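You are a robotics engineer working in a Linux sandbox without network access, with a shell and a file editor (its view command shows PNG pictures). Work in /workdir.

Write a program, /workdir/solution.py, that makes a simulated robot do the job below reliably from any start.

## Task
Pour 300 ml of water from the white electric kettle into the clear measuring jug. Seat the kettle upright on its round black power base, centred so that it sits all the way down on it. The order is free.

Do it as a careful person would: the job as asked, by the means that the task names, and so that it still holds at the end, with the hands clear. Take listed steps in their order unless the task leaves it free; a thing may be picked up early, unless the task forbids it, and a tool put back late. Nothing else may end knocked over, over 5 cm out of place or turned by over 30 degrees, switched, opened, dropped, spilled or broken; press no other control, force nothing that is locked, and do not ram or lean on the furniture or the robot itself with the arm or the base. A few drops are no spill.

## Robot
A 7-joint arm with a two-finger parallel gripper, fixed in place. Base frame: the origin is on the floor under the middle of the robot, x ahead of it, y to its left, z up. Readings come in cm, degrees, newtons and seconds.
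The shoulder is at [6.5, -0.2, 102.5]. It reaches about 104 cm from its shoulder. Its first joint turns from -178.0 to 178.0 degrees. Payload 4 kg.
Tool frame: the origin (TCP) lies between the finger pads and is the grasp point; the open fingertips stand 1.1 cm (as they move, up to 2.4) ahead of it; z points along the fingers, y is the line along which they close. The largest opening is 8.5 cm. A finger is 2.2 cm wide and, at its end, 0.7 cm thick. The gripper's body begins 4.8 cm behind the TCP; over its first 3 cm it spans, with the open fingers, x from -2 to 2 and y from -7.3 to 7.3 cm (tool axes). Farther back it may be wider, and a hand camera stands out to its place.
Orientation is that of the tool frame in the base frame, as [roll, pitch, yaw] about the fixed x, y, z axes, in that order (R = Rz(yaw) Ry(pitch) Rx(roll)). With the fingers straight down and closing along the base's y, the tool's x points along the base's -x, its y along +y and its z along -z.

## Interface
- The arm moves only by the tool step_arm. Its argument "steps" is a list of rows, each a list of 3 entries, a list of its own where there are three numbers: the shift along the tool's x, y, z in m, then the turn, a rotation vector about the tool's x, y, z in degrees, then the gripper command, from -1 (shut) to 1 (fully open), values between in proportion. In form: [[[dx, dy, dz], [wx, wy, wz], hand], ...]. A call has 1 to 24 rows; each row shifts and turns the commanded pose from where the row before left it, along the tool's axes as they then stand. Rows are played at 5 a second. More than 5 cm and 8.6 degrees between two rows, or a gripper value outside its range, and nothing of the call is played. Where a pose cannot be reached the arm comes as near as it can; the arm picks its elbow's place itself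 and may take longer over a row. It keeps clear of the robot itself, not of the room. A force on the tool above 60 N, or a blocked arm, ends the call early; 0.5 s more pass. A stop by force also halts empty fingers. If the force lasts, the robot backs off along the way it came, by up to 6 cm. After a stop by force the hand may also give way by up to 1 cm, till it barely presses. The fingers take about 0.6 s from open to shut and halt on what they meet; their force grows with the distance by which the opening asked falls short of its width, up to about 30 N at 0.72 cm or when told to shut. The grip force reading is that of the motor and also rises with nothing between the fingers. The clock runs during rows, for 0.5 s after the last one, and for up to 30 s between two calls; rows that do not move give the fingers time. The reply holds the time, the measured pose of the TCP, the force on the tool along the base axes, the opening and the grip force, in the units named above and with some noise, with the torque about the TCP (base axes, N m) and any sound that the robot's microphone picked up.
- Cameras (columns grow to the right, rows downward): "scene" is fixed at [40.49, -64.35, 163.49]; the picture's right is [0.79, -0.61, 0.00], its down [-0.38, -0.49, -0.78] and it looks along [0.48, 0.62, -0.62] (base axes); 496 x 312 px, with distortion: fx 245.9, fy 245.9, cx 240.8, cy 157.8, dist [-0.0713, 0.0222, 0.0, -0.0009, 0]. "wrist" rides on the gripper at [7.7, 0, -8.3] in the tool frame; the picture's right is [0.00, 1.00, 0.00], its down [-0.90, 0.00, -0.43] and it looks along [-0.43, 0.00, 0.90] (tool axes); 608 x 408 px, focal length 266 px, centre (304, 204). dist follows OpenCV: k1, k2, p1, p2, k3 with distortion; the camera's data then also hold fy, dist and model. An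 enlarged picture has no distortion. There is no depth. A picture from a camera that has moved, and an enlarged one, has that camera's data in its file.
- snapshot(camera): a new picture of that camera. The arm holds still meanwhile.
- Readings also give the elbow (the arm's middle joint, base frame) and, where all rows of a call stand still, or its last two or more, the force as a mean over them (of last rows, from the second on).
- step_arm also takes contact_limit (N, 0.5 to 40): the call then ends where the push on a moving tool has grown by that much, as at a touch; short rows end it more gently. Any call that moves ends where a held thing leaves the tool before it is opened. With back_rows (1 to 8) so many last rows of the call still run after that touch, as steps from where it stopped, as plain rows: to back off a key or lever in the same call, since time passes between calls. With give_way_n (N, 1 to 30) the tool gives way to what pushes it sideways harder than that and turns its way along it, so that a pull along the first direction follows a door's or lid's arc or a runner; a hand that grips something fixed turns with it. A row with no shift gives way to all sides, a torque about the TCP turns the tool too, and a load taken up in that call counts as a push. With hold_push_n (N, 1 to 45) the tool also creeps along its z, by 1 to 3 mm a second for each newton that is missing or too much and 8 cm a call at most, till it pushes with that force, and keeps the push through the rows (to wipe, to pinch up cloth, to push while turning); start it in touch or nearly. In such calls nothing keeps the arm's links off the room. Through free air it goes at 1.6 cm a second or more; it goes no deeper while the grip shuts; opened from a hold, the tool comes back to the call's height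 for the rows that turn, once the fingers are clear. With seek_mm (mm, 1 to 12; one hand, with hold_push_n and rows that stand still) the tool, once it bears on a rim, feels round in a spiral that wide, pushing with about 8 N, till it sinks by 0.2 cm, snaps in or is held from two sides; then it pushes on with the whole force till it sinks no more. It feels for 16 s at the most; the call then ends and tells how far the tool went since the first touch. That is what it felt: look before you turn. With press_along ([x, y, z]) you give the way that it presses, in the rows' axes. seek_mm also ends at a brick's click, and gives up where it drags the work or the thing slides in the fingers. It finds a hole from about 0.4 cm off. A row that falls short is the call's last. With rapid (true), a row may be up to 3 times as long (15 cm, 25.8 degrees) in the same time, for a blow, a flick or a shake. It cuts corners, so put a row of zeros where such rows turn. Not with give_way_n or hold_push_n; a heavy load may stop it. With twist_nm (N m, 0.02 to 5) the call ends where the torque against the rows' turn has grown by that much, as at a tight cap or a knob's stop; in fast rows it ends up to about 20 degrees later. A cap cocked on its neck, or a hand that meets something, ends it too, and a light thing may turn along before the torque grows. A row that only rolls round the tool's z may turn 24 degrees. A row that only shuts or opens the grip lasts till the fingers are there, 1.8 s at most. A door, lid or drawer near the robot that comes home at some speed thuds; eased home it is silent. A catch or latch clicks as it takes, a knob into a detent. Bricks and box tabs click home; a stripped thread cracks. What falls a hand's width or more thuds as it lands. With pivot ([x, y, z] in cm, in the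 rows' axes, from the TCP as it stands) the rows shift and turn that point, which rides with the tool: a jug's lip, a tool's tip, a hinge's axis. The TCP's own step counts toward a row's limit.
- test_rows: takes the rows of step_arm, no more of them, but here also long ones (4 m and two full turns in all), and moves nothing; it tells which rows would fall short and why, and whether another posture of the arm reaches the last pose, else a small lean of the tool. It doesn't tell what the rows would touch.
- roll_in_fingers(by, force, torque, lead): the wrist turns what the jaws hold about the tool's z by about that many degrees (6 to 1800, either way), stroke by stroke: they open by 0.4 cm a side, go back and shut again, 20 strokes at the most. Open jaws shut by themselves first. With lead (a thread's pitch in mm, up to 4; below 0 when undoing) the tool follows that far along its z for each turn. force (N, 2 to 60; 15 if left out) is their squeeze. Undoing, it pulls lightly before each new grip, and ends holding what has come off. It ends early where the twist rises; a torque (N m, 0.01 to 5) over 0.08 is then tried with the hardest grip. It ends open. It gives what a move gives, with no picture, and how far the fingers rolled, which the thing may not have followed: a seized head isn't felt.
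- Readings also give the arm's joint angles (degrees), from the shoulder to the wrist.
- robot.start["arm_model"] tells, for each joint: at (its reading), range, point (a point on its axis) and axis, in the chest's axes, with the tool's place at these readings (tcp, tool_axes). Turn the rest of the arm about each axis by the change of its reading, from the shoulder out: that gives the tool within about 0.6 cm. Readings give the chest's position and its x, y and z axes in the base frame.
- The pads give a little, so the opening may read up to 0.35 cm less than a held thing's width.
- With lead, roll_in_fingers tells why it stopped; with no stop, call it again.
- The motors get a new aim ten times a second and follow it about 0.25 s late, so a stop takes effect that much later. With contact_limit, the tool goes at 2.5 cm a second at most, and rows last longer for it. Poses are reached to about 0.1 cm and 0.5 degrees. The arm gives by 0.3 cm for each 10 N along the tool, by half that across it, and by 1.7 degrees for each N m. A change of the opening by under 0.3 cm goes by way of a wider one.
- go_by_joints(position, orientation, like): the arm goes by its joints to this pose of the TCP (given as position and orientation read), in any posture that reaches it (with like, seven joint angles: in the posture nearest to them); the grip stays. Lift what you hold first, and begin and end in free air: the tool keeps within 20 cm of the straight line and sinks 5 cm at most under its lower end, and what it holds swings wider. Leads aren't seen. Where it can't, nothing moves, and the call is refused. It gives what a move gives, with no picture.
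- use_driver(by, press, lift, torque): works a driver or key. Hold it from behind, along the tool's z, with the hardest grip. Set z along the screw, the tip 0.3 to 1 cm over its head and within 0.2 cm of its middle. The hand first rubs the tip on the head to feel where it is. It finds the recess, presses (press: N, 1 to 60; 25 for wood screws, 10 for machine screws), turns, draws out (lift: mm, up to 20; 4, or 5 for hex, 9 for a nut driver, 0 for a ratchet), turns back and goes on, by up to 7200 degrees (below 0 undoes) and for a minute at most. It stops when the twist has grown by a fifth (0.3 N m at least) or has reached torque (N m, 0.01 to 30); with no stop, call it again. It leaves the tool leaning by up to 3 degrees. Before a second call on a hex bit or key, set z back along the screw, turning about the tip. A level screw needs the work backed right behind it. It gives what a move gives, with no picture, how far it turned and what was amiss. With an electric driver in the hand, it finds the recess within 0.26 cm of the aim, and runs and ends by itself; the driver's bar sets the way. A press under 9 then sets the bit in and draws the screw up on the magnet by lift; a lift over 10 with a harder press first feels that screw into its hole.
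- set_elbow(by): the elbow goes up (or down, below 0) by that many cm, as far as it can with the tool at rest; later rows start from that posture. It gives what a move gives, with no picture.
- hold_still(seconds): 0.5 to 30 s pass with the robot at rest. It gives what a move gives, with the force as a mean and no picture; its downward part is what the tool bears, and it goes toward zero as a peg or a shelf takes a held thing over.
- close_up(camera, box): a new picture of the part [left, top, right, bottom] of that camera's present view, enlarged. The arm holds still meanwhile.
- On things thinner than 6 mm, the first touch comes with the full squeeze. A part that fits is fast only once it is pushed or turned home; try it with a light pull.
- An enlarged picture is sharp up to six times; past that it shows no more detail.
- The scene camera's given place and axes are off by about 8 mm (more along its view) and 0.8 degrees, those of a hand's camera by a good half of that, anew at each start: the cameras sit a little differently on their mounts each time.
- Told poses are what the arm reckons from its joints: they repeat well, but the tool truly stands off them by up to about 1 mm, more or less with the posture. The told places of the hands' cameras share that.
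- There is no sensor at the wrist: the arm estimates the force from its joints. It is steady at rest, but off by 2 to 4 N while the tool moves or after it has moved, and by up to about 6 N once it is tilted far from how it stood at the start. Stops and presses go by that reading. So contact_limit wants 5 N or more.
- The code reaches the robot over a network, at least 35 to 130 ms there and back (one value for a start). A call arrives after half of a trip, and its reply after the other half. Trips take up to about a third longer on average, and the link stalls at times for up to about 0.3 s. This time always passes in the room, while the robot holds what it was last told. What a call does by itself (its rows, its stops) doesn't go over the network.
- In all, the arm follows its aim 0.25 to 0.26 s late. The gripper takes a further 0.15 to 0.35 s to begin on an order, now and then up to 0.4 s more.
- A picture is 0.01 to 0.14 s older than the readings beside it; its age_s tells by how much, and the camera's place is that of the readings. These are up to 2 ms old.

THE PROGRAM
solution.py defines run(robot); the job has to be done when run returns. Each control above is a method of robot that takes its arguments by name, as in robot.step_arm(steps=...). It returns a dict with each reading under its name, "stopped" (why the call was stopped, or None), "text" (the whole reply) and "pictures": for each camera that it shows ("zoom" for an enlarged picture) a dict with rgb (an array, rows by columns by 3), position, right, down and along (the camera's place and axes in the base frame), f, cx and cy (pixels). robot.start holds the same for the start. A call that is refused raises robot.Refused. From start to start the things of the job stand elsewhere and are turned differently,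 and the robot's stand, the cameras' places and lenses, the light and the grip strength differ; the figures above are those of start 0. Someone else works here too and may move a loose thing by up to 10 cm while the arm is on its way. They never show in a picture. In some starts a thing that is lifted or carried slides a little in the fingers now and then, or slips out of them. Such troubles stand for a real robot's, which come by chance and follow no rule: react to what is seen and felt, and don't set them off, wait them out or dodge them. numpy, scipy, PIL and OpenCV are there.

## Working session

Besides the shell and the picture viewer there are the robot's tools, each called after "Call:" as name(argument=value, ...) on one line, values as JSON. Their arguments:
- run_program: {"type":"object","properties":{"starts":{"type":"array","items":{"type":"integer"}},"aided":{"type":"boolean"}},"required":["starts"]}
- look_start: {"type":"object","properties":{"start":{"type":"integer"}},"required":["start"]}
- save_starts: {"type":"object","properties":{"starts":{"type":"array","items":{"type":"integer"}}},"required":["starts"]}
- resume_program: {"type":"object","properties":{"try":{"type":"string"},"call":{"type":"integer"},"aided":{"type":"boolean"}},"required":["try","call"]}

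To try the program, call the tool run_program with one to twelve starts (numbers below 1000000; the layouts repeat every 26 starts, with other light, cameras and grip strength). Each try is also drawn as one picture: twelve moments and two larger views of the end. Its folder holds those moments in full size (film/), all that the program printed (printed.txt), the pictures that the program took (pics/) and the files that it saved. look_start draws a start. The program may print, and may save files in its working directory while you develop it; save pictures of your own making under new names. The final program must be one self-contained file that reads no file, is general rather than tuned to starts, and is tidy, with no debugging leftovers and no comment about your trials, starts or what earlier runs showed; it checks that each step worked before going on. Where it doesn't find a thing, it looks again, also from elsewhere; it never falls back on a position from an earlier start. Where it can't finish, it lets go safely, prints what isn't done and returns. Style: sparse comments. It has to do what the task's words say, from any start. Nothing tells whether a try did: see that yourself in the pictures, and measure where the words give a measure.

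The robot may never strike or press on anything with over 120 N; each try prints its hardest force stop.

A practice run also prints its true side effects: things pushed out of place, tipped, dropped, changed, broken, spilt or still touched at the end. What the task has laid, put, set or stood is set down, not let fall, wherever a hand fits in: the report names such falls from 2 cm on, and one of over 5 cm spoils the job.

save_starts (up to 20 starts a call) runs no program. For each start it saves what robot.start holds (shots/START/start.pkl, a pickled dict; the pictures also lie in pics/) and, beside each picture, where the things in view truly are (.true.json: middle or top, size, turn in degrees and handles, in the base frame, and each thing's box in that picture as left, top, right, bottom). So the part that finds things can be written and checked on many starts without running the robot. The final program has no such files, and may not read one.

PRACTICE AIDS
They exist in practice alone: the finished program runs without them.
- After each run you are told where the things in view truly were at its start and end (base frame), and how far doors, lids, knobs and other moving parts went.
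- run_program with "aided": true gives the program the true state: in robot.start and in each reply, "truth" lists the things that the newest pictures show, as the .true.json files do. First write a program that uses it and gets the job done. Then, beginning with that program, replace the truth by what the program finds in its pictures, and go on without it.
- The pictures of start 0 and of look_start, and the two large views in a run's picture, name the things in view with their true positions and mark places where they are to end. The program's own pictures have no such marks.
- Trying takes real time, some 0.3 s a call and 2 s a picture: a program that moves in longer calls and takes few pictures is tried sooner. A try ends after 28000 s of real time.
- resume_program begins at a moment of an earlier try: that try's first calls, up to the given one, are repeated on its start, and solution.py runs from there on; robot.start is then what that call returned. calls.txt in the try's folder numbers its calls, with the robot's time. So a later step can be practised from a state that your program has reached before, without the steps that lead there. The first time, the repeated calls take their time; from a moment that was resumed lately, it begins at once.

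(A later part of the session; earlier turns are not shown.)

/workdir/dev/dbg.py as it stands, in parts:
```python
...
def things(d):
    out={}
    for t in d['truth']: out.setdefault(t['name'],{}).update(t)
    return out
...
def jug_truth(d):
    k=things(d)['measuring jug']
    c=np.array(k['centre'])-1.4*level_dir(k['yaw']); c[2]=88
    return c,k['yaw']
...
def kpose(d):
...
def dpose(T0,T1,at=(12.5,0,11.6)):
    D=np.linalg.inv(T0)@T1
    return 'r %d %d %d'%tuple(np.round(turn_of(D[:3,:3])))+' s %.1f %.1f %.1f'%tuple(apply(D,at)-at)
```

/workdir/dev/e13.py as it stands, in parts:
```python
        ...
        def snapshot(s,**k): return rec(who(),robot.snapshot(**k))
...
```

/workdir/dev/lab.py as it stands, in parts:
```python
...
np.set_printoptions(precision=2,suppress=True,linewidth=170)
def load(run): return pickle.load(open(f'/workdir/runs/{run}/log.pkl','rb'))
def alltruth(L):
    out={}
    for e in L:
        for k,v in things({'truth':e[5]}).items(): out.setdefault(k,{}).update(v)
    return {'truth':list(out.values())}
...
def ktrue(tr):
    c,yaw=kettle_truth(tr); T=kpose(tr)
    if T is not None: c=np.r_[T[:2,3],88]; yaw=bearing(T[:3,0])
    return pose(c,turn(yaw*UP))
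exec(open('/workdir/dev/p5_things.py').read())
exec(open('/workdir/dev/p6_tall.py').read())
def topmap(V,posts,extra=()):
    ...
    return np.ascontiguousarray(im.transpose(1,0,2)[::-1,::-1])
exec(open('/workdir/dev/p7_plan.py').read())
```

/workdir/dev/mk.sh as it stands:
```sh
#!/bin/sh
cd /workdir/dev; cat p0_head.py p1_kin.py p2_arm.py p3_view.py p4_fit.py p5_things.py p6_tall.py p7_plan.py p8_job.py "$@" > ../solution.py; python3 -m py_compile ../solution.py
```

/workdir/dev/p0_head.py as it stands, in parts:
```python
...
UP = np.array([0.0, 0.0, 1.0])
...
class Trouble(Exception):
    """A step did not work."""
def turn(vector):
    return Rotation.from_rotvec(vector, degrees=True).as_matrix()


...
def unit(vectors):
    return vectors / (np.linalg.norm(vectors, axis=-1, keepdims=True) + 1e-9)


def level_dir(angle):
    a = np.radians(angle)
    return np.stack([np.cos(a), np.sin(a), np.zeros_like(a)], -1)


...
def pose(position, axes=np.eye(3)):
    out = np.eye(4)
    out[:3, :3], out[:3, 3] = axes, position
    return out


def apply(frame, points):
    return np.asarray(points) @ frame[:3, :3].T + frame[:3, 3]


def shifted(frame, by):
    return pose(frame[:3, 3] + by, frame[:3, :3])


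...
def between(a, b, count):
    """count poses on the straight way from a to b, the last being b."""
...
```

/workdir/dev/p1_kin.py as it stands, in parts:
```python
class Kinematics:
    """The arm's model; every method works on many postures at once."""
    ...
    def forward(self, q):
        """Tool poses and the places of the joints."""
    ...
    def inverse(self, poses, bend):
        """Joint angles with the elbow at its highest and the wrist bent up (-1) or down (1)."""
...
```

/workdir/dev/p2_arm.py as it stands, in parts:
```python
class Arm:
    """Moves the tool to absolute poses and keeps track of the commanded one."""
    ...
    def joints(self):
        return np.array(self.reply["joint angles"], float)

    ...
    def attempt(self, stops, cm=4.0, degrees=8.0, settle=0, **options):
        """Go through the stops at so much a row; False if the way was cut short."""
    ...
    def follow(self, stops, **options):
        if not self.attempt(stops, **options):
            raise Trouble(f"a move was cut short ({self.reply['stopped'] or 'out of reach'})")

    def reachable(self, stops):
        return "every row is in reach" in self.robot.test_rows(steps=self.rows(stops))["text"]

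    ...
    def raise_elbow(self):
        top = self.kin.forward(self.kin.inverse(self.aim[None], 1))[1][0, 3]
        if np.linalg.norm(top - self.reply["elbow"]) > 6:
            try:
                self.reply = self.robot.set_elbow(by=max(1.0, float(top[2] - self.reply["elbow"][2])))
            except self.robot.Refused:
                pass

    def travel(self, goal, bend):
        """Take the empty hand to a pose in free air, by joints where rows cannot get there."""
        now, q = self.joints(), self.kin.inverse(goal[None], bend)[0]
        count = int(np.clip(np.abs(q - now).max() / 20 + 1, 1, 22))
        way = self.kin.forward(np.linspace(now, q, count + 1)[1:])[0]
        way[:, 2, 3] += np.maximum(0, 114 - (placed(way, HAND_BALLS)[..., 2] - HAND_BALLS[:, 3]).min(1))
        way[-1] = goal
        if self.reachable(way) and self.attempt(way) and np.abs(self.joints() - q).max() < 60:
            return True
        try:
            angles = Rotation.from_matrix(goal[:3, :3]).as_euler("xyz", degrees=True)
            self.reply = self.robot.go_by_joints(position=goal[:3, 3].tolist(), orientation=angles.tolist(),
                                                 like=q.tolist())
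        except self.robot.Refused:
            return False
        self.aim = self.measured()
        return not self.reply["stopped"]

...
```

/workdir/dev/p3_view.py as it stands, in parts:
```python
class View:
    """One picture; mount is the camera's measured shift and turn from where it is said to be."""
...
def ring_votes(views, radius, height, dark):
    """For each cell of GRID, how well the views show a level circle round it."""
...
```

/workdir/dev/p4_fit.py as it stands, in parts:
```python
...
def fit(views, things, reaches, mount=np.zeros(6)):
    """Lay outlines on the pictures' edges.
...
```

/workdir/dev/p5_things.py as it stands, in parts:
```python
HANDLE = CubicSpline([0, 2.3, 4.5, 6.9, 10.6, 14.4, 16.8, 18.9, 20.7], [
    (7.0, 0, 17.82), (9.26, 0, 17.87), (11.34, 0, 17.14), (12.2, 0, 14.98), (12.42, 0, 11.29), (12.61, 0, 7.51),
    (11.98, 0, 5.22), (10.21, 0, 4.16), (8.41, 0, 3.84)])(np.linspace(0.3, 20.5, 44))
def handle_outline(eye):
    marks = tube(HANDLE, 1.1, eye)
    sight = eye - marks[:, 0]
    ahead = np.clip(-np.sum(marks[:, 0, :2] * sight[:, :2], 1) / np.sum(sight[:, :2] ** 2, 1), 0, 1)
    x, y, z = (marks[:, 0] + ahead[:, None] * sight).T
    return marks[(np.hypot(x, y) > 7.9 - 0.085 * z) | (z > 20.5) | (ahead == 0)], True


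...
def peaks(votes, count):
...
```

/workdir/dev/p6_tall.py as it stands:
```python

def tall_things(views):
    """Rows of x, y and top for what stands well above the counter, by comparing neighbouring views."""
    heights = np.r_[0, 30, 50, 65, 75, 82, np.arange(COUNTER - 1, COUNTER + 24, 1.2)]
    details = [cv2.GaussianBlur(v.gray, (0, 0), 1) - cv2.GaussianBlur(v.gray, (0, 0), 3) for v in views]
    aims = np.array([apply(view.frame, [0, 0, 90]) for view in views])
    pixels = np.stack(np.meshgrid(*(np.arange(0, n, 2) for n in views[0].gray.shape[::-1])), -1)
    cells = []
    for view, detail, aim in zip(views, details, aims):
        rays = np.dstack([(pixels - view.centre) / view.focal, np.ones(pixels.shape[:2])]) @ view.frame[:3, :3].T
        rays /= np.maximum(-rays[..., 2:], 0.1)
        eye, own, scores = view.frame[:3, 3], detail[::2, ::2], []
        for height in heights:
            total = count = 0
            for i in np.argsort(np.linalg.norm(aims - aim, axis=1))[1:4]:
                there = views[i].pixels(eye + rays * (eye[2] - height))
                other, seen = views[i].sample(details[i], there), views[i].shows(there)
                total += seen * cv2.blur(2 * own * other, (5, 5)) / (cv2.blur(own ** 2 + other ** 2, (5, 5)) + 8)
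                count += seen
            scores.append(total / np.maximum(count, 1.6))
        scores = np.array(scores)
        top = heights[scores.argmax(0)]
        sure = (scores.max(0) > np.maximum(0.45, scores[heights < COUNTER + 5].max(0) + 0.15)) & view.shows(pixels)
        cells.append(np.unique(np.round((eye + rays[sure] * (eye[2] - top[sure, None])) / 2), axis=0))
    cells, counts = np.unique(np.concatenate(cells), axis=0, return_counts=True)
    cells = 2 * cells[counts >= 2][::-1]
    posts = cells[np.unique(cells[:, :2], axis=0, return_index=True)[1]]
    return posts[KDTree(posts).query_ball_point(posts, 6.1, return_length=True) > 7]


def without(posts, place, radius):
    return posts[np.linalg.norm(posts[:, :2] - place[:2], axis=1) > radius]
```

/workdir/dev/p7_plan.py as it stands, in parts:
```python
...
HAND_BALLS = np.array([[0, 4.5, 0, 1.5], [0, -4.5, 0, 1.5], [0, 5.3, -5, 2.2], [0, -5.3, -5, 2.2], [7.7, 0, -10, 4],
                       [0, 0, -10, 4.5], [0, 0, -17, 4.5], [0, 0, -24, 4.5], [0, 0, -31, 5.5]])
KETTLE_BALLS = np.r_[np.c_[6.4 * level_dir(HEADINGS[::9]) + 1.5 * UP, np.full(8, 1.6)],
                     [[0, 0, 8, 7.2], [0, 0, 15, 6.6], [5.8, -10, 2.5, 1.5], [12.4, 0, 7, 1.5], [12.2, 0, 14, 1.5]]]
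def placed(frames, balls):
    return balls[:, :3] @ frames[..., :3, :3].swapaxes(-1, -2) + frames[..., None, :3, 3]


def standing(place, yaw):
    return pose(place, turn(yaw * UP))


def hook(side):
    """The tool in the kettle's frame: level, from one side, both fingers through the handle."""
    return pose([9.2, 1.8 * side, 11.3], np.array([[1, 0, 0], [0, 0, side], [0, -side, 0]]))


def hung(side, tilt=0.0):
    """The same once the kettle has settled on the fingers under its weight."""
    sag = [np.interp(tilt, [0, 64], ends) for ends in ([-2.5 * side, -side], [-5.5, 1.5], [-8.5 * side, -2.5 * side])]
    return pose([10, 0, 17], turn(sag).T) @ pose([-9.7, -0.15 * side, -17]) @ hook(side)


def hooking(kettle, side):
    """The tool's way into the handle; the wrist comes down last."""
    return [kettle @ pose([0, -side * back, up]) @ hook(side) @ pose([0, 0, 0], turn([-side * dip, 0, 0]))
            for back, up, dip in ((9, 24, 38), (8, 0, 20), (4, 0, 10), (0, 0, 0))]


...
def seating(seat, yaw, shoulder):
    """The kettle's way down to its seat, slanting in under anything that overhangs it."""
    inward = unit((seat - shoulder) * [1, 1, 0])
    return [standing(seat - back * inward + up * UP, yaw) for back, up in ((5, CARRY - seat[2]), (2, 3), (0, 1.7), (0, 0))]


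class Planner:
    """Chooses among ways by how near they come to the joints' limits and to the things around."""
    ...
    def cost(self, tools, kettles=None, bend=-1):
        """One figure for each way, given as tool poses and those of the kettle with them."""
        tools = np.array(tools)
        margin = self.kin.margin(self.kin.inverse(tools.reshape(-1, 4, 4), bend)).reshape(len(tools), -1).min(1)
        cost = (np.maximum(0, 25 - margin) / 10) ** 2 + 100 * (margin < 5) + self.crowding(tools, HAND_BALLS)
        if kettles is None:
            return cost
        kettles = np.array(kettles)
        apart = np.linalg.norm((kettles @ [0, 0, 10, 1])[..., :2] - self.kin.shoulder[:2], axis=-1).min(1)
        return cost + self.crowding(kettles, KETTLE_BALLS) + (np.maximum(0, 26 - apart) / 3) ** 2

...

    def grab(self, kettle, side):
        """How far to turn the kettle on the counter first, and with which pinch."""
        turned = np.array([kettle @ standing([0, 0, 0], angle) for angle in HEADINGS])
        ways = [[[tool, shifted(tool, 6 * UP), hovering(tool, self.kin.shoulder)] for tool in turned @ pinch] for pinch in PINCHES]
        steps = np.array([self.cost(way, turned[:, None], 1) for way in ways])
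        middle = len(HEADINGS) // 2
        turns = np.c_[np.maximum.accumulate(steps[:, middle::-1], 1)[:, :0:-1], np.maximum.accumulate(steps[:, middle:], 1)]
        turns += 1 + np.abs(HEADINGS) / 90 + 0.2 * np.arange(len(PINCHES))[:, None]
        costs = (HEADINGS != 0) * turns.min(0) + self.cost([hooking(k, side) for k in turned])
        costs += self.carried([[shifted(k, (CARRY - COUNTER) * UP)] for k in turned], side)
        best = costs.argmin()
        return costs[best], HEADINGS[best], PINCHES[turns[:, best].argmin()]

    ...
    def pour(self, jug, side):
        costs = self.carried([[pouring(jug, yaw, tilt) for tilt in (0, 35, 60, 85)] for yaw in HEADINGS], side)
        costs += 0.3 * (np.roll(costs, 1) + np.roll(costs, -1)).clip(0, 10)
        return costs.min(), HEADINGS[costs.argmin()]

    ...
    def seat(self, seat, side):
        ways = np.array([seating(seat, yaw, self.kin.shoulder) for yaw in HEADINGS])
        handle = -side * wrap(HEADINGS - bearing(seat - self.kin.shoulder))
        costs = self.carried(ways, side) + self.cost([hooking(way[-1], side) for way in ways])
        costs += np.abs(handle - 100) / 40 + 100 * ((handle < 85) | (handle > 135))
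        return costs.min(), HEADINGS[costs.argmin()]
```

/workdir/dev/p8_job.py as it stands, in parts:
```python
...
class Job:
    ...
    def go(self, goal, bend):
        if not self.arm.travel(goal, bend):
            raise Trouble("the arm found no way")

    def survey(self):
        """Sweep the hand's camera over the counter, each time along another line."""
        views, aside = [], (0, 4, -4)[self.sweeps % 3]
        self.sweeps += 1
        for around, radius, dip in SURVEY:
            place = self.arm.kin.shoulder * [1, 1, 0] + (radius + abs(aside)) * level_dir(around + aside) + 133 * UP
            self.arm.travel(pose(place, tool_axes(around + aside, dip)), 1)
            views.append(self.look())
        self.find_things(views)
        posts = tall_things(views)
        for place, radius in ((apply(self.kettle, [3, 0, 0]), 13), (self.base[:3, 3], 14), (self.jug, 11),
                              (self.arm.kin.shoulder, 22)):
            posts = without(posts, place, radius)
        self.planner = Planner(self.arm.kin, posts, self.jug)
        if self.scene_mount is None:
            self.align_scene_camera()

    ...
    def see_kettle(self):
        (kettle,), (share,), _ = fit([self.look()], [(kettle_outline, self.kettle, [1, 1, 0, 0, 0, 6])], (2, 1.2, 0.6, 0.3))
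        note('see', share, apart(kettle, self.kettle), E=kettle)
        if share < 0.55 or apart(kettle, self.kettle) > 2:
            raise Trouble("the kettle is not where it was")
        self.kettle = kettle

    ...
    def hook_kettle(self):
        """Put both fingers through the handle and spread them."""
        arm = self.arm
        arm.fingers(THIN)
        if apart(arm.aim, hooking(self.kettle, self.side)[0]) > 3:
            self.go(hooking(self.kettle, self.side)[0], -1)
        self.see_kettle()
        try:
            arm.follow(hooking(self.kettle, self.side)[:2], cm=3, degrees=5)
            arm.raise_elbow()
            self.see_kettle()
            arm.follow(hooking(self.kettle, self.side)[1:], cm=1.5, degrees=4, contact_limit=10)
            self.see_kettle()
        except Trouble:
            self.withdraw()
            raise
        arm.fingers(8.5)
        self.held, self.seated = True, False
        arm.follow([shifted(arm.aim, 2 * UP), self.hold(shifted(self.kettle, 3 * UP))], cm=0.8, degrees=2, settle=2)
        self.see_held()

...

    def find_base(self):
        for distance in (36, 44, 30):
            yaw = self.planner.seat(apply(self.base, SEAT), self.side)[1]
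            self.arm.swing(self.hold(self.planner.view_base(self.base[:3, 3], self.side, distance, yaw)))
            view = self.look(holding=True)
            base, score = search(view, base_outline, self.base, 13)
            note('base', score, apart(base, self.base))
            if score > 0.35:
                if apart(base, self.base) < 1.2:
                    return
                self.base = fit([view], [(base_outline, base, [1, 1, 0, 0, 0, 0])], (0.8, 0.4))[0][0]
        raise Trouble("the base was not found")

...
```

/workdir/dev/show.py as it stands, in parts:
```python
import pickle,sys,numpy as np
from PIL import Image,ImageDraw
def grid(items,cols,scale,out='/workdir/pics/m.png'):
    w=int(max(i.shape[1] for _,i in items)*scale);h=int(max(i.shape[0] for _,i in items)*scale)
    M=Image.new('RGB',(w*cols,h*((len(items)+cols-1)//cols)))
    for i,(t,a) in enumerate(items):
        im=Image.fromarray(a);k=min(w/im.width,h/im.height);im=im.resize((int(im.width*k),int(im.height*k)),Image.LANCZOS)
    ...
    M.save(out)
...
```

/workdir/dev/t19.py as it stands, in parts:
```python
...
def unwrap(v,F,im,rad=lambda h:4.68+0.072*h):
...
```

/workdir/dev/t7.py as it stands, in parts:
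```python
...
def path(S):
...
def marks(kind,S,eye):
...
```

```bash
cd /workdir/dev; python3 - <<'E'
import re
def sub(f,a,b,n=1):
    s=open(f).read(); assert a in s,(f,a); open(f,'w').write(s.replace(a,b))
sub('p5_things.py','''    return marks[(np.hypot(x, y) > 7.9 - 0.085 * z) | (z > 20.5) | (ahead == 0)], True
''','''    past_body = (np.hypot(x, y) > 7.9 - 0.085 * z) | (z > 20.5) | (ahead == 0)
    past_handle = np.linalg.norm(np.cross(HANDLE - marks[:, :1], unit(sight)[:, None]), axis=-1).min(1) > 1
    return marks[past_body & past_handle], True
''')
s=open('p2_arm.py').read()
a=s.index('    def travel('); b=s.index('        try:\n            angles')
s=s[:a]+'''    def glide(self, q, *beyond):
        """Follow the way that evenly turning joints would take, raised where the hand would hang low."""
        count = int(np.clip(np.abs(q - self.joints()).max() / 15 + 1, 1, 22))
        way = self.kin.forward(np.linspace(self.joints(), q, count + 1)[1:])[0]
        way[:, 2, 3] += np.maximum(0, 114 - (placed(way, HAND_BALLS)[..., 2] - HAND_BALLS[:, 3]).min(1))
        way = [*way[:count - len(beyond)], *beyond]
        return self.reachable(way) and self.attempt(way)

    def travel(self, goal, bend):
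        """Take the empty hand to a pose in free air, by joints where rows cannot get there."""
        now, q = self.joints(), self.kin.inverse(goal[None], bend)[0]
        if abs(now[2]) < 100:
            # The wrist is bent over to its other side high up, where nothing is in its way.
            if bend * now[5] < 0 and self.glide(np.r_[now[0] - now[2], 12, 0, 62, now[4], -35 * bend, now[6]]):
                self.glide(np.r_[self.joints()[:5], 55 * bend, self.joints()[6]])
            if bend * self.joints()[5] > 0 and self.glide(q, goal) and np.abs(self.joints() - q)[2:].max() < 100:
                return True
'''+s[b:]
open('p2_arm.py','w').write(s)
sub('p7_plan.py','''        margin = self.kin.margin(self.kin.inverse(tools.reshape(-1, 4, 4), bend)).reshape(len(tools), -1).min(1)
''','''        q = np.unwrap(self.kin.inverse(tools.reshape(-1, 4, 4), bend).reshape(len(tools), -1, 7), period=360, axis=1)
        margin = self.kin.margin(q.reshape(-1, 7)).reshape(len(tools), -1).min(1)
''')
sub('p7_plan.py',"((9, 24, 38), (8, 0, 20),","((9, 24, 38), (8.5, 12, 29), (8, 0, 20),")
sub('p8_job.py',"arm.follow(hooking(self.kettle, self.side)[:2], cm=3","arm.follow(hooking(self.kettle, self.side)[:3], cm=3")
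sub('p8_job.py',"arm.follow(hooking(self.kettle, self.side)[1:], cm=1.5, degrees=4, contact_limit=10)\n            self.see_kettle()\n","arm.follow(hooking(self.kettle, self.side)[2:], cm=1.5, degrees=4, contact_limit=10)\n")
sub('p8_job.py','''            raise Trouble("the arm found no way")
''','''            raise Trouble("the arm found no way")
        self.arm.raise_elbow()
''')
sub('p8_job.py',"(self.base[:3, 3], 14)","(self.base[:3, 3], 10)")
E
cat > t30.py <<'E'
exec(open('lab.py').read()); import sys,os
kin=Kinematics(pickle.load(open('/workdir/shots/0/start.pkl','rb')))
C=pickle.load(open('lay.pkl','rb')) if os.path.exists('lay.pkl') else {}
for d in sorted(glob.glob('../runs/0[12][09345678]*_start*'))+sorted(glob.glob('../runs/0[3-9]*_start*')):
    run=d.split('/')[-1]; lay=int(run.split('start')[1])%26
    if lay in C or not os.path.exists(d+'/job.pkl') or int(run[:3])<19: continue
    L=load(run); S=[e for e in L if e[0].startswith('survey')][:11]; m=pickle.load(open(d+'/job.pkl','rb'))['wrist_mount']
    C[lay]=(run,tall_things([View(e[1],True,m) for e in S]),alltruth(L[:13]),things(alltruth(L)))
pickle.dump(C,open('lay.pkl','wb'))
ALL={}
def boxes(t):
    out=[]
    for n,k in t.items():
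        if 'size' in k and 'centre' in k and len(k['size'])==3 and not n.startswith(('kettle','electric','dish cloth')) and k['centre'][2]>88:
            out.append((n,standing(k['centre'],k.get('yaw',0)),np.array(k['size'])/2))
    return out
def gap(B,F,b):
    p=placed(np.array(F),b); best=(99,'')
    for n,T,h in B:
        g=(np.linalg.norm(np.maximum(np.abs(apply(np.linalg.inv(T),p))-h,0),axis=-1)-b[:,3]).min()
        if g<best[0]: best=(g,n)
    return '%.0f %s'%(best[0],best[1].split()[-1][:5])
if __name__=='__main__':
  for lay in sorted(C):
    run,posts,tr,th=C[lay]; Bx=boxes(th)
    T=ktrue(tr); B=np.array(things(tr)['kettle base']['top']); J,_=jug_truth(tr)
    posts=without(without(without(without(posts,apply(T,[3,0,0]),13),B,10),J,11),kin.shoulder,22)
    P=Planner(kin,posts,J); print('%2d'%lay,end=' ')
    for side in (1,-1):
        g=P.grab(T,side); s=P.seat(B,side); p=P.pour(J,side); h=hooking(T@standing([0,0,0],g[1]),side); w=seating(B,s[1],kin.shoulder)
        print('%+d grab %5.1f %4d (%-8s) seat %4.1f %4d (%-8s %-8s) pour %2.0f |'%(side,g[0],g[1],gap(Bx,h,HAND_BALLS),s[0],s[1],gap(Bx,np.r_[np.array(w)@hung(side),hooking(w[-1],side)],HAND_BALLS),gap(Bx,w,KETTLE_BALLS),p[0]),end=' ')
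    print()
E
python3 t30.py
```

```text
 0 +1 grab 101.7  -10 (3 jug   ) seat  3.3 -125 (3 rack   5 scale ) pour  0 | -1 grab   6.5   50 (16 teasp) seat 21.1  140 (5 rack   2 rack  ) pour  0 | 
 1 +1 grab   8.6 -100 (3 jug   ) seat  1.2 -115 (6 jug    4 rack  ) pour  1 | -1 grab   6.5  -35 (14 teasp) seat 49.7  150 (-5 jug   -1 rack ) pour  1 | 
 2 +1 grab   5.6 -115 (6 jug   ) seat  1.0 -110 (3 jug    8 rack  ) pour  2 | -1 grab 108.2   75 (15 teasp) seat  5.6  145 (5 jug    3 rack  ) pour  2 | 
 3 +1 grab   5.5   45 (1 jug   ) seat  6.5  -85 (0 jug    16 teasp) pour  0 | -1 grab  61.2   15 (-4 jug  ) seat  4.0  150 (5 jug    12 teasp) pour  0 | 
 4 +1 grab   0.3    0 (11 jug  ) seat  8.6 -120 (1 jug    6 scale ) pour  2 | -1 grab  11.8  -45 (3 jug   ) seat 13.3  145 (-1 jug   5 tumbl ) pour 14 | 
 5 +1 grab 107.0   30 (-6 jug  ) seat  0.8 -105 (6 jug    3 rack  ) pour  1 | -1 grab   6.4  105 (17 teasp) seat 46.4  140 (-3 jug   -2 rack ) pour  1 | 
 6 +1 grab   4.2  -10 (8 jug   ) seat  1.5 -155 (5 jug    2 box   ) pour  1 | -1 grab 103.4  -60 (-6 jug  ) seat  8.6   95 (3 rack   0 rack  ) pour  1 | 
 7 +1 grab  17.8  130 (10 jug  ) seat  1.9 -115 (3 jug    18 teasp) pour  1 | -1 grab  88.1   80 (-6 jug  ) seat 15.4  150 (3 jug    16 tumbl) pour  2 | 
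 8 +1 grab   7.6  135 (8 jug   ) seat 38.8 -120 (-1 jug   12 jug  ) pour  0 | -1 grab  18.0   75 (-2 jug  ) seat 100.8  120 (-6 jug   15 teasp) pour  1 | 
 9 +1 grab   2.0  -15 (9 jug   ) seat  2.1 -110 (6 scale  6 scale ) pour  0 | -1 grab  61.2  -75 (-6 jug  ) seat 25.8  155 (-2 jug   5 tumbl ) pour  0 | 
10 +1 grab  12.0   65 (4 jug   ) seat 34.5 -110 (-0 jug   11 tumbl) pour  0 | -1 grab  98.0   10 (-4 jug  ) seat 22.1  155 (-2 jug   8 tumbl ) pour  0 | 
11 +1 grab 108.2  130 (5 jug   ) seat  9.2 -110 (-2 jug   10 tumbl) pour  0 | -1 grab  77.5   90 (-4 jug  ) seat  4.4  155 (-2 jug   5 tumbl ) pour  0 | 
12 +1 grab   5.8  -95 (14 jug  ) seat  2.5 -115 (1 jug    2 scale ) pour  0 | -1 grab  45.8  175 (3 jug   ) seat 11.8  140 (3 jug    2 scale ) pour  0 | 
13 +1 grab   3.2  -65 (13 jug  ) seat  0.8 -120 (6 scale  5 rack  ) pour  0 | -1 grab  66.6 -125 (-6 jug  ) seat 37.5  145 (-2 jug   -0 rack ) pour  0 | 
23 +1 grab  15.8  -40 (13 jug  ) seat  0.7 -160 (4 jug    5 scale ) pour  0 | -1 grab  13.8 -130 (6 jug   ) seat 20.4   70 (-2 rack  2 rack  ) pour  0 | 
```

```bash
cd /workdir/dev; cat > t31.py <<'E'
__name__='x'
exec(open('t30.py').read())
it=[]
for lay in map(int,sys.argv[1:]):
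    run,posts,tr,th=C[lay]; L=load(run); m=pickle.load(open(f'../runs/{run}/job.pkl','rb'))['wrist_mount']; V=[View(e[1],True,m) for e in L if e[0].startswith('survey')][:11]
    T=ktrue(tr); B=np.array(things(tr)['kettle base']['top']); J,_=jug_truth(tr)
    posts=without(without(without(without(posts,apply(T,[3,0,0]),13),B,10),J,11),kin.shoulder,22)
    P=Planner(kin,posts,J); ex=[]
    for side,c in ((1,(255,0,255)),(-1,(0,255,255))):
        s=P.seat(B,side); t=standing(B,s[1])@hook(side); ex+=[(t[:3,3],apply(t,[0,0,-31]),c),(B,apply(standing(B,s[1]),[13,0,0]),c)]
    ex+=[(J+6*level_dir(a),J+6*level_dir(a+30.),(255,255,0)) for a in np.arange(0,360.,30)]
    it.append((lay,topmap(V,posts,ex)[:,60:450]))
grid(it,3,1.2)
E
python3 t31.py 8 10 11 5 0 3
```

```text
(no output)
```

View /workdir/pics/m.png

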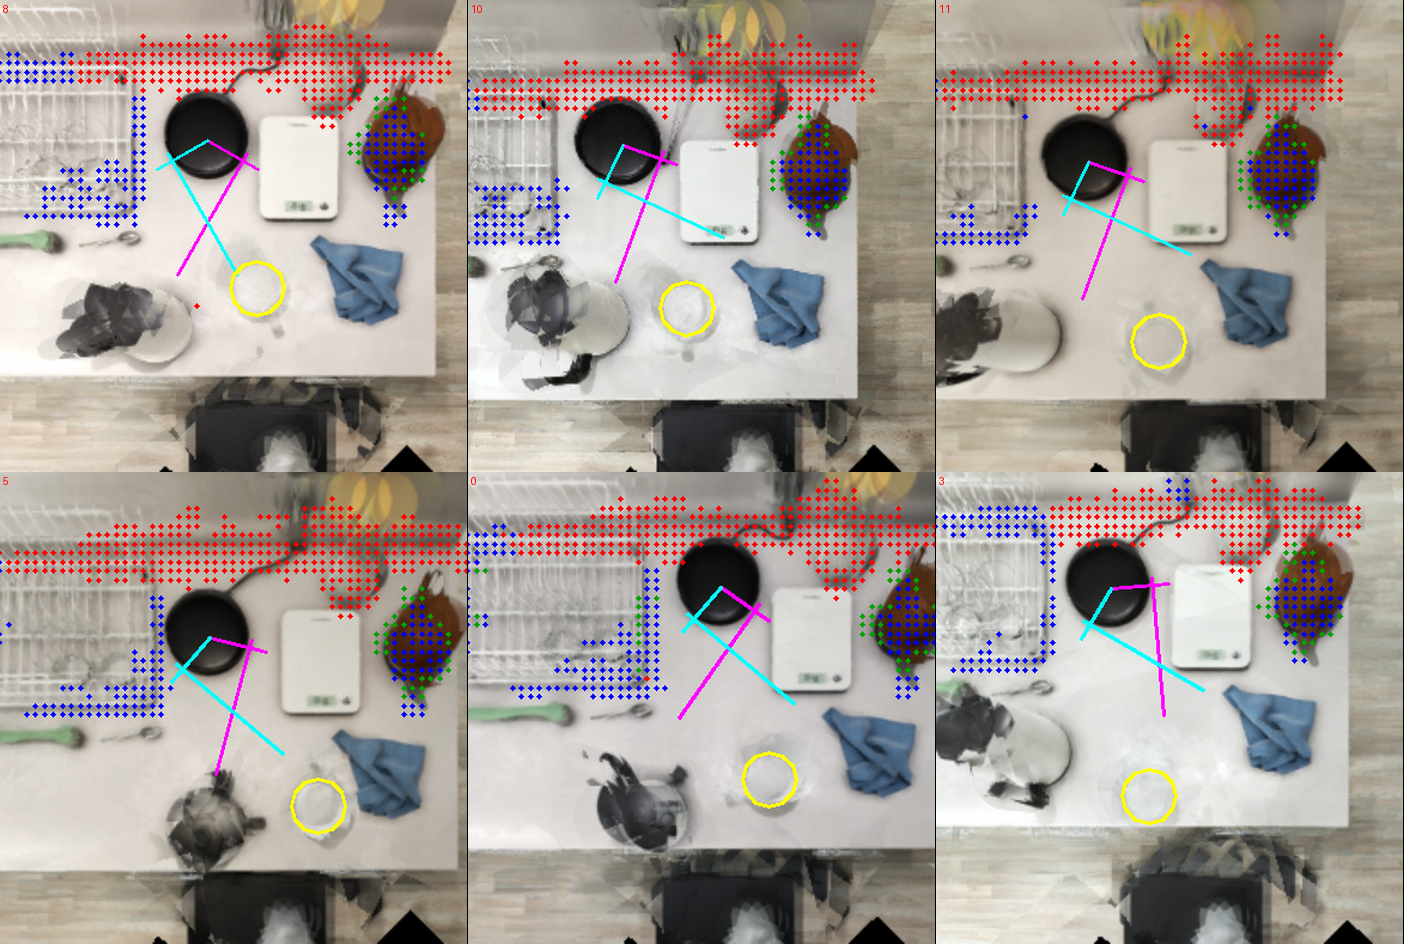

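```bash
cd /workdir/dev; cat > ed.py <<'E'
def sub(f,a,b):
    s=open(f).read(); assert a in s,(f,a); open(f,'w').write(s.replace(a,b))
def cut(f,a,b,new):
    s=open(f).read(); i=s.index(a); j=s.index(b,i) if b else len(s); open(f,'w').write(s[:i]+new+s[j:])
E
python3 - <<'E'
exec(open('ed.py').read())
cut('p6_tall.py','    posts = cells[np.unique',None,'''    posts = cells[np.unique(cells[:, :2], axis=0, return_index=True)[1]]
    for place, radius in known:
        posts = posts[np.linalg.norm(posts[:, :2] - place[:2], axis=1) > radius]
    return posts[KDTree(posts).query_ball_point(posts, 6.1, return_length=True) > 5]
''')
sub('p6_tall.py','def tall_things(views):','def tall_things(views, known):')
sub('p6_tall.py','by comparing neighbouring views."""','''by comparing neighbouring views.

    known holds the places and radii of things to leave out.
    """''')
cut('p8_job.py','        posts = tall_things','        self.planner = Planner','''        posts = tall_things(views, [(apply(self.kettle, [3, 0, 0]), 13), (self.base[:3, 3], 10), (self.jug, 11),
                                    (self.arm.kin.shoulder, 22)])
''')
cut('p7_plan.py','def hooking','PINCHES','''def hooking(kettle, side, dip):
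    """The tool's way into the handle; it starts dipped, so that the wrist comes down last."""
    return [kettle @ pose([0, -side * back, up]) @ hook(side) @ pose([0, 0, 0], turn([-side * dip * part, 0, 0]))
            for back, up, part in ((9, 22, 1), (8.5, 11, 0.75), (8, 0, 0.5), (4, 0, 0.25), (0, 0, 0))]


DIPS = np.array([0, 12, 24, 38])
''')
sub('p7_plan.py','''    def grab(self''','''    def entry(self, kettles, side):
        """For each kettle, the cost of the hand's best way into the handle, and that way's dip."""
        costs = np.array([self.cost([hooking(kettle, side, dip) for kettle in kettles]) for dip in DIPS])
        costs += np.abs(DIPS - 24)[:, None] / 30
        return costs.min(0), DIPS[costs.argmin(0)]

    def grab(self''')
sub('p7_plan.py','self.cost([hooking(k, side) for k in turned])','self.entry(turned, side)[0]')
sub('p7_plan.py','self.cost([hooking(way[-1], side) for way in ways])','self.entry(ways[:, -1], side)[0]')
sub('p7_plan.py','(handle > 135)','(handle > 140)')
s=open('t30.py').read()
s=s.replace("C[lay]=(run,tall_things([View(e[1],True,m) for e in S]),alltruth(L[:13]),things(alltruth(L)))","tr=alltruth(L[:13]); T=ktrue(tr); B=np.array(things(tr)['kettle base']['top']); J,_=jug_truth(tr); C[lay]=(run,tall_things([View(e[1],True,m) for e in S],[(apply(T,[3,0,0]),13),(B,10),(J,11),(kin.shoulder,22)]),tr,things(alltruth(L)))")
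s=s.replace("    posts=without(without(without(without(posts,apply(T,[3,0,0]),13),B,10),J,11),kin.shoulder,22)\n","")
s=s.replace("h=hooking(T@standing([0,0,0],g[1]),side); w=seating(B,s[1],kin.shoulder)","K=T@standing([0,0,0],g[1]); d=P.entry([K],side)[1][0]; h=hooking(K,side,d); w=seating(B,s[1],kin.shoulder); d2=P.entry([w[-1]],side)[1][0]")
s=s.replace("hooking(w[-1],side)","hooking(w[-1],side,d2)").replace("'%+d grab %5.1f %4d (%-8s) seat %4.1f %4d (","'%+d grab %5.1f %4d d%2d (%-8s) seat %4.1f %4d d%2d (").replace("g[0],g[1],gap","g[0],g[1],d,gap").replace("s[0],s[1],gap","s[0],s[1],d2,gap")
s=s.replace("        if 'size' in k","        if n=='measuring jug':\n            out+=[(n,standing(jug_truth({'truth':[k]})[0]+7.2*UP,k['yaw']+a),np.array([5.8,2.4,7.2])) for a in (0,45,90,135)]+[('jug handl',standing(k['centre'],k['yaw']),np.array([k['size'][0]/2,1,7.2]))]\n        elif 'size' in k")
open('t30.py','w').write(s)
E
rm lay.pkl; python3 t30.py
```

```text
 0 +1 grab  10.6 -140 d38 (5 handl ) seat  3.7 -120 d24 (6 rack   5 scale ) pour  0 | -1 grab   2.5   65 d24 (18 teasp) seat  9.6  145 d24 (5 scale  2 rack  ) pour  0 | 
 1 +1 grab   7.7 -100 d24 (5 handl ) seat  1.2 -115 d24 (6 scale  4 rack  ) pour  1 | -1 grab   1.9  -20 d12 (17 teasp) seat 43.5  155 d38 (-2 handl -1 rack ) pour  1 | 
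 2 +1 grab   3.4    0 d24 (1 handl ) seat  1.0 -110 d24 (5 handl  8 rack  ) pour  2 | -1 grab   2.5   90 d12 (18 teasp) seat  3.6  150 d24 (8 lid    3 rack  ) pour  2 | 
 3 +1 grab   5.3   45 d24 (5 jug   ) seat  1.6  -70 d12 (4 handl  16 teasp) pour  0 | -1 grab  59.8   15 d24 (-4 jug  ) seat  5.2  145 d24 (3 handl  12 teasp) pour  0 | 
 4 +1 grab   0.3    0 d24 (11 handl) seat  3.1 -125 d24 (6 jug    6 scale ) pour  2 | -1 grab   7.5  175 d12 (15 brush) seat  4.9  150 d24 (5 handl  5 tumbl ) pour 17 | 
 5 +1 grab 102.6   30 d24 (-4 handl) seat  0.8 -105 d24 (6 scale  3 rack  ) pour  1 | -1 grab   4.8  110 d24 (17 teasp) seat 45.2  150 d38 (-3 handl -2 rack ) pour  1 | 
 6 +1 grab   4.0  -10 d38 (9 jug   ) seat  1.5 -150 d24 (6 handl  2 box   ) pour  1 | -1 grab   5.3  175 d24 (9 brush ) seat  8.6   95 d24 (3 rack   0 rack  ) pour  1 | 
 7 +1 grab   7.1  140 d38 (9 handl ) seat  1.9 -115 d24 (7 handl  18 teasp) pour  1 | -1 grab   1.5  -10 d12 (15 teasp) seat  8.9  155 d24 (5 jug    15 tumbl) pour  0 | 
 8 +1 grab   6.5  135 d38 (9 jug   ) seat 16.5 -125 d38 (1 handl  12 handl) pour  0 | -1 grab   1.6  -15 d12 (17 teasp) seat 59.0  100 d 0 (3 jug    15 tumbl) pour  0 | 
 9 +1 grab   2.1  -15 d38 (11 handl) seat  2.0 -115 d24 (6 scale  7 scale ) pour  0 | -1 grab   4.6  175 d12 (15 brush) seat 14.0  160 d24 (2 handl  5 tumbl ) pour  0 | 
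10 +1 grab  11.5 -145 d12 (5 teasp ) seat 11.6 -115 d24 (3 jug    11 tumbl) pour  0 | -1 grab   2.7  -65 d12 (12 teasp) seat  8.2  160 d24 (3 teapo  7 tumbl ) pour  0 | 
11 +1 grab   5.6 -120 d 0 (2 handl ) seat  2.2 -115 d24 (5 jug    10 tumbl) pour  0 | -1 grab   1.7  -10 d12 (17 teasp) seat  1.2  160 d24 (5 handl  5 tumbl ) pour  0 | 
12 +1 grab   3.2    5 d 0 (3 rack  ) seat  2.2 -120 d24 (5 handl  2 scale ) pour  0 | -1 grab   2.8  105 d12 (21 brush) seat  5.2  145 d24 (4 teapo  2 scale ) pour  0 | 
13 +1 grab   3.2  -65 d38 (14 jug  ) seat  0.8 -120 d24 (6 scale  5 rack  ) pour  0 | -1 grab   3.1  135 d12 (15 brush) seat 19.6  150 d24 (1 jug    -0 rack ) pour  0 | 
23 +1 grab   3.9   20 d12 (4 handl ) seat  0.6 -160 d24 (4 handl  5 scale ) pour  0 | -1 grab  14.3 -130 d24 (5 jug   ) seat 21.1   70 d38 (-2 rack  2 rack  ) pour  0 | 
```

```bash
cd /workdir/dev; grep -E 'pinch' ../runs/024_start13/notes.txt; awk '$2>28 && $2<46' ../runs/024_start13/calls.txt | tr '\n' ';'; cat > e14.py <<'E'

def run(robot):
    st=dict(robot.start); st.update({k:v for k,v in pickle.load(open('/workdir/shots/13/start.pkl','rb')).items() if k not in st})
    class R:
        start=st
        def __getattr__(s,k): return getattr(robot,k)
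    A=Arm(R()); A.grip=-1.0
    def K():
        robot.snapshot(camera='scene'); r=robot.hold_still(seconds=.5); return kpose(r),r
    K0,_=K(); T0=A.aim; rel=np.linalg.inv(K0)@T0; print(rel[:3,3])
    for name,sh,ang,lift in (('pull',[7,0,0],0,0),('push',[0,0,0],0,0),('side',[0,7,0],0,0),('back',[0,0,0],0,0),('pull+',[7,0,0],0,.3),('push+',[0,0,0],0,.3),('pullturn',[7,0,0],-40,0),('pushturn',[0,0,0],0,0)):
        G=K0@standing(np.array(sh,float),ang); cur=A.aim@np.linalg.inv(rel)
        ok=A.attempt([shifted(k@rel,lift*UP) for k in between(cur,G,12)],settle=1); f=A.reply['force']; k,r=K()
        print(name,ok,dpose(G,k,(0,0,0)),f,r['width'])
E
cat p0_head.py p1_kin.py p2_arm.py p3_view.py p4_fit.py p5_things.py p6_tall.py p7_plan.py dbg.py e14.py > ../solution.py
```

```text
36 #15 pinch 2.35
35 29.6 s step_arm;36 29.7 s snapshot;37 31.1 s step_arm;38 31.2 s snapshot;39 34.2 s step_arm;40 35.8 s step_arm;41 40.0 s step_arm;42 41.4 s step_arm;43 43.4 s step_arm;44 43.5 s snapshot;45 44.7 s step_arm;46 44.8 s test_rows;
```

Call:
resume_program(try="024_start13", call=40, aided=true)

```text
start 13: the program ran to its end; ended at 73 s after 26 calls; force stops 0; side effects: kettle is still touched; picture: runs/030_start13/film.png
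truly, at the start (base frame, cm): electric kettle middle [38.8, 29.5, 97.8], turned -41.0 degrees; measuring jug middle [37.9, -3.1, 95.2], turned -122.0 degrees; kettle base top [79.0, 15.0, 89.7], turned -90.0 degrees; kettle lid middle [36.7, 31.4, 107.9], turned to -0.0 degrees (shut 0.0, open 82.0); kettle switch middle [34.4, 20.6, 90.2], turned to -0.0 degrees (shut 0.0, open 14.0)
truly, at the end (base frame, cm): electric kettle middle [38.9, 29.6, 97.8], turned -41.0 degrees; measuring jug middle [37.9, -3.1, 95.2], turned -122.0 degrees; kettle base top [79.0, 15.0, 89.7], turned -90.0 degrees; kettle lid middle [36.8, 31.5, 107.9], turned to -0.0 degrees (shut 0.0, open 82.0); kettle switch middle [34.4, 20.8, 90.2], turned to 0.0 degrees (shut 0.0, open 14.0); teaspoon middle [56.0, 34.5, 88.7], turned -82.0 degrees; tumbler middle [69.2, 35.5, 95.0], turned -90.0 degrees; tumbler middle [69.2, 45.0, 95.0], turned -90.0 degrees; dish brush middle [55.7, 57.0, 90.0], turned -91.0 degrees; kettle base middle [79.0, 15.0, 89.1], turned -90.0 degrees; dish rack middle [77.5, 49.0, 94.3], turned -90.0 degrees
truly, parts that move: kettle lid turns from 0 (shut) to 82 (open) degrees: -0 at the start, -0 to -0 on the way, -0 at the end; kettle switch turns from 0 (shut) to 14 (open) degrees: -0 at the start, -0 to -0 on the way, 0 at the end; top drawer slides from 0 (shut) to 475 (open) mm: 0 at the start, 0 to 0 on the way, 0 at the end; second drawer slides from 0 (shut) to 475 (open) mm: 0 at the start, 0 to 0 on the way, 0 at the end; kitchen scale tare button slides from 0 (shut) to 2 (open) mm: -0 at the start, -0 to -0 on the way, -0 at the end
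[ 9.23239559  0.02015252 17.94190655]
pull True r 0 0 0 s -0.1 0.0 0.0 [-0.4, 0.7, 0.3] 2.35
push True r 0 0 0 s -0.1 0.1 0.0 [1.9, -1.2, 1.8] 2.35
side True r 0 0 0 s 0.0 -0.1 -0.0 [1.4, 0.4, -0.4] 2.35
back True r 0 0 0 s -0.0 0.0 -0.0 [4.7, -0.3, 2.6] 2.35
pull+ True r 0 0 0 s 0.0 0.0 0.0 [1.7, 1.0, -8.4] 2.35
push+ True r 0 -1 0 s 0.3 0.1 0.1 [1.9, -0.5, -5.6] 2.35
pullturn True r 0 0 0 s -0.0 -0.1 -0.0 [0.9, 3.2, -5.9] 2.35
pushturn True r 0 0 -1 s 0.1 0.1 -0.0 [3.1, -0.6, -4.5] 2.35
```

```bash
cd /workdir/dev; cat > t32.py <<'E'
exec(open('lab.py').read()); import sys,os
for d in sorted(sum((glob.glob(f'../runs/{r}*') for r in sys.argv[1:]),[])):
    if not os.path.exists(d+'/log.pkl'): continue
    L=load(d.split('/')[-1]); first={}; told=set()
    for i,e in enumerate(L):
        for n,k in [(t['name'],t) for t in (e[5] or [])]:
            if 'centre' not in k or n.startswith(('kettle l','kettle s','electric','tumbler','kettle base c')): continue
            c=np.array(k['centre']); first.setdefault(n,c)
            if np.linalg.norm(c-first[n])>.6 and n not in told: told.add(n); print(d[8:],i,e[0][:30],n,first[n],c)
E
python3 t32.py 019 020 023 024 | head -20
cat > t33.py <<'E'
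exec(open('lab.py').read()); import sys,os
for d in sorted(sum((glob.glob(f'../runs/{r}*') for r in sys.argv[1:]),[])):
    if not os.path.exists(d+'/log.pkl'): continue
    L=load(d.split('/')[-1]); S=[e for e in L if e[0].startswith('survey')]
    if len(S)<11: continue
    tr=alltruth(L[:13]); J,_=jug_truth(tr); B=np.array(things(tr)['kettle base']['top']); T=ktrue(tr)
    views=[View(e[1]) for e in S[:11]]
    base=peaks(ring_votes(views, 8.95, 89.7, True), 1)[0][0]; out=[]
    th=[(kettle_outline,shifted(T,[.3,.3,0]),[1,1,0,0,0,5]),(base_outline,pose(base),[1,1,.3,3,3,0])]
    (K,B1),sh,m=fit(views,th,(1.5,.8,.4,.3),np.repeat([.3,.25],3)); lean=np.degrees(np.arccos(B1[2,2]))
    views=[View(e[1]) for e in S[:11]]; th[1]=(base_outline,pose(base),[1,1,0,0,0,0]); (K,B2),sh2,m=fit(views,th,(1.5,.8,.4,.3),np.repeat([.3,.25],3))
    votes = ring_votes(views, 5.9, 102.5, False) + cv2.dilate(ring_votes(views, 4.7, 88.2, False), np.ones((3, 3)))
    P=[p for p in peaks(votes,12) if np.linalg.norm(p[0]-[T[:3,3],base],axis=1).min()>12][:3]
    for p,v in P:
        (j,),(s,),_=fit(views,[(jug_outline,pose(p),[1,1,0,0,0,0])],(.8,.4)); out.append('%.2f/%.2f'%(v,s)+('*%.1f'%np.linalg.norm(j[:3,3]-J) if np.linalg.norm(p-J)<3 else ''))
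    print(d[8:],'free',apply(B1,[0,0,1.7])-B,'%.1f %.2f'%(lean,sh[1]),'flat',(apply(B2,[0,0,1.7])-B)[:2],'%.2f'%sh2[1],*out)
E
python3 t33.py 019 023 024
```

```text
020_start0 28 seated measuring jug [41.1 -1.8 95.2] [33.3 -1.4 95.2]
020_start4 25 seated measuring jug [31.   3.7 95.2] [29.7  3.1 95.2]
024_start12 59 withdraw/set_down/seat kettle base [90.3 13.2 90.5] [90.1 12.9 89.9]
023_start0 free [ 0.18  0.13 -0.2 ] 0.2 0.99 flat [0.04 0.1 ] 0.99 1.02/0.76*0.1 0.56/0.49 0.51/0.52
023_start1 free [-0.11 -0.01  0.1 ] 0.7 0.98 flat [-0.12  0.01] 0.98 0.87/0.75*0.1 0.50/0.52 0.47/0.53
023_start23 free [ 0.25 -0.   -0.17] 0.3 0.99 flat [0.24 0.08] 0.99 0.76/0.72*0.1 0.43/0.54 0.42/0.49
023_start4 free [0.09 0.12 0.06] 0.2 0.98 flat [0.12 0.14] 0.98 0.69/0.65*0.1 0.57/0.58 0.50/0.48
024_start10 free [-0.3   0.    0.06] 0.8 0.98 flat [-0.4   0.04] 0.97 0.95/0.83*0.1 0.49/0.49 0.49/0.58
024_start11 free [ 0.25 -0.01 -0.37] 0.5 0.98 flat [ 0.   -0.19] 0.97 0.88/0.70*0.1 0.55/0.56 0.48/0.56
024_start12 free [ 0.12  0.12 -0.17] 10.3 0.88 flat [0.14 0.01] 0.61 0.92/0.74*0.3 0.62/0.54 0.55/0.47
024_start13 free [ 0.15  0.25 -0.  ] 0.3 0.99 flat [0.11 0.25] 0.99 0.99/0.75*0.2 0.56/0.54 0.53/0.54
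024_start2 free [-0.3   0.06 -0.02] 0.3 0.97 flat [-0.34  0.06] 0.97 0.88/0.71*0.3 0.54/0.54 0.51/0.54
024_start23 free [ 0.37 -0.08 -0.35] 0.2 0.99 flat [0.27 0.11] 0.99 0.77/0.71*0.1 0.44/0.50 0.41/0.51
024_start3 free [ 0.06 -0.01  0.06] 0.1 0.99 flat [0.08 0.02] 0.99 0.76/0.77*0.2 0.54/0.47 0.49/0.50
024_start5 free [ 0.25 -0.08 -0.2 ] 0.2 0.99 flat [ 0.16 -0.15] 0.99 1.02/0.71*0.2 0.55/0.57 0.50/0.53
024_start6 free [ 0.55 -0.2  -0.3 ] 0.6 0.92 flat [ 0.42 -0.03] 0.91 0.70/0.63*0.1 0.53/0.49 0.43/0.41
024_start7 free [ 0.06  0.1  -0.21] 0.5 0.99 flat [-0.16  0.04] 0.99 0.82/0.71*0.2 0.54/0.61 0.51/0.48
024_start8 free [ 0.05 -0.17 -0.13] 0.4 0.99 flat [-0.09 -0.19] 0.99 0.86/0.79*0.2 0.60/0.46 0.54/0.52
024_start9 free [-0.22  0.05  0.09] 0.3 0.98 flat [-0.21  0.09] 0.98 0.99/0.78*0.2 0.58/0.46 0.48/0.57
```

```bash
cd /workdir/dev; cat > t34.py <<'E'
exec(open('lab.py').read()); import sys,os
for d in sorted(sum((glob.glob(f'../runs/{r}*') for r in sys.argv[1:]),[])):
    if not os.path.exists(d+'/log.pkl'): continue
    L=load(d.split('/')[-1]); S=[e for e in L if e[0].startswith('find_base')]
    if not S: continue
    job=pickle.load(open(d+'/job.pkl','rb')); tr=alltruth(L[:13]); B=np.array(things(tr)['kettle base']['top'])
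    views=[View(e[1]) for e in L if e[0].startswith('survey')][:11]; T=ktrue(tr)
    th=[(kettle_outline,shifted(T,[.3,.3,0]),[1,1,0,0,0,5]),(base_outline,pose(B*[1,1,0]+88*UP),[1,1,0,0,0,0])]
    (K,B1),sh,m=fit(views,th,(1.5,.8,.4,.3),np.repeat([.3,.25],3))
    v=View(S[0][1],True,m,True); (B2,),(s2,),_=fit([v],[(base_outline,B1,[1,1,0,0,0,0])],(.8,.4,.3))
    views=[View(e[1]) for e in L if e[0].startswith('survey')][:11]+[View(S[0][1],holding=True)]
    th2=[(kettle_outline,K,[1,1,0,0,0,5]),(base_outline,B1,[1,1,0,0,0,0])]
    views=[View(e[1]) for e in L if e[0].startswith('survey')][:11]
    (K3,B3),_,m3=fit(views,th,(1.5,.8,.4,.3,.3),np.repeat([.4,.45],3))
    print(d[8:],'survey',(B1[:3,3]-B)[:2],'hand',(B2[:3,3]-B)[:2],'%.2f'%s2,'mean',((B1+B2)[:3,3]/2-B)[:2],'loose',(B3[:3,3]-B)[:2],m3)
E
python3 t34.py 023 024
```

```text
023_start0 survey [0.04 0.1 ] hand [-0.15  0.1 ] 0.99 mean [-0.06  0.1 ] loose [0.04 0.1 ] [ 0.19 -0.13 -0.43  0.03 -0.09  0.64]
023_start1 survey [-0.12  0.01] hand [ 0.26 -0.07] 0.97 mean [ 0.07 -0.03] loose [-0.12  0.01] [ 0.24 -0.04 -0.07 -0.16 -0.14  0.05]
023_start4 survey [0.12 0.14] hand [ 0.23 -0.24] 0.97 mean [ 0.18 -0.05] loose [0.13 0.14] [-0.26  0.26 -0.85  0.17  0.15 -0.53]
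024_start12 survey [0.14 0.  ] hand [ 0.28 -0.22] 0.38 mean [ 0.21 -0.11] loose [0.14 0.  ] [-0.34 -0.13 -0.4   0.08  0.33  0.29]
024_start13 survey [0.11 0.25] hand [0.19 0.05] 0.97 mean [0.15 0.15] loose [0.11 0.25] [-0.41 -0.26 -0.25 -0.31  0.52  0.06]
024_start5 survey [ 0.16 -0.14] hand [-0.53 -0.03] 0.99 mean [-0.18 -0.08] loose [ 0.16 -0.14] [-0.03 -0.53  0.32  0.18 -0.3   0.09]
024_start6 survey [ 0.42 -0.03] hand [0.12 0.04] 0.80 mean [0.27 0.  ] loose [ 0.42 -0.03] [-0.05 -0.09 -0.73  0.49  0.17  0.4 ]
024_start9 survey [-0.21  0.09] hand [ 0.12 -0.04] 0.97 mean [-0.04  0.02] loose [-0.21  0.09] [-0.35 -0.14  1.35 -0.2  -0.41  0.19]
```

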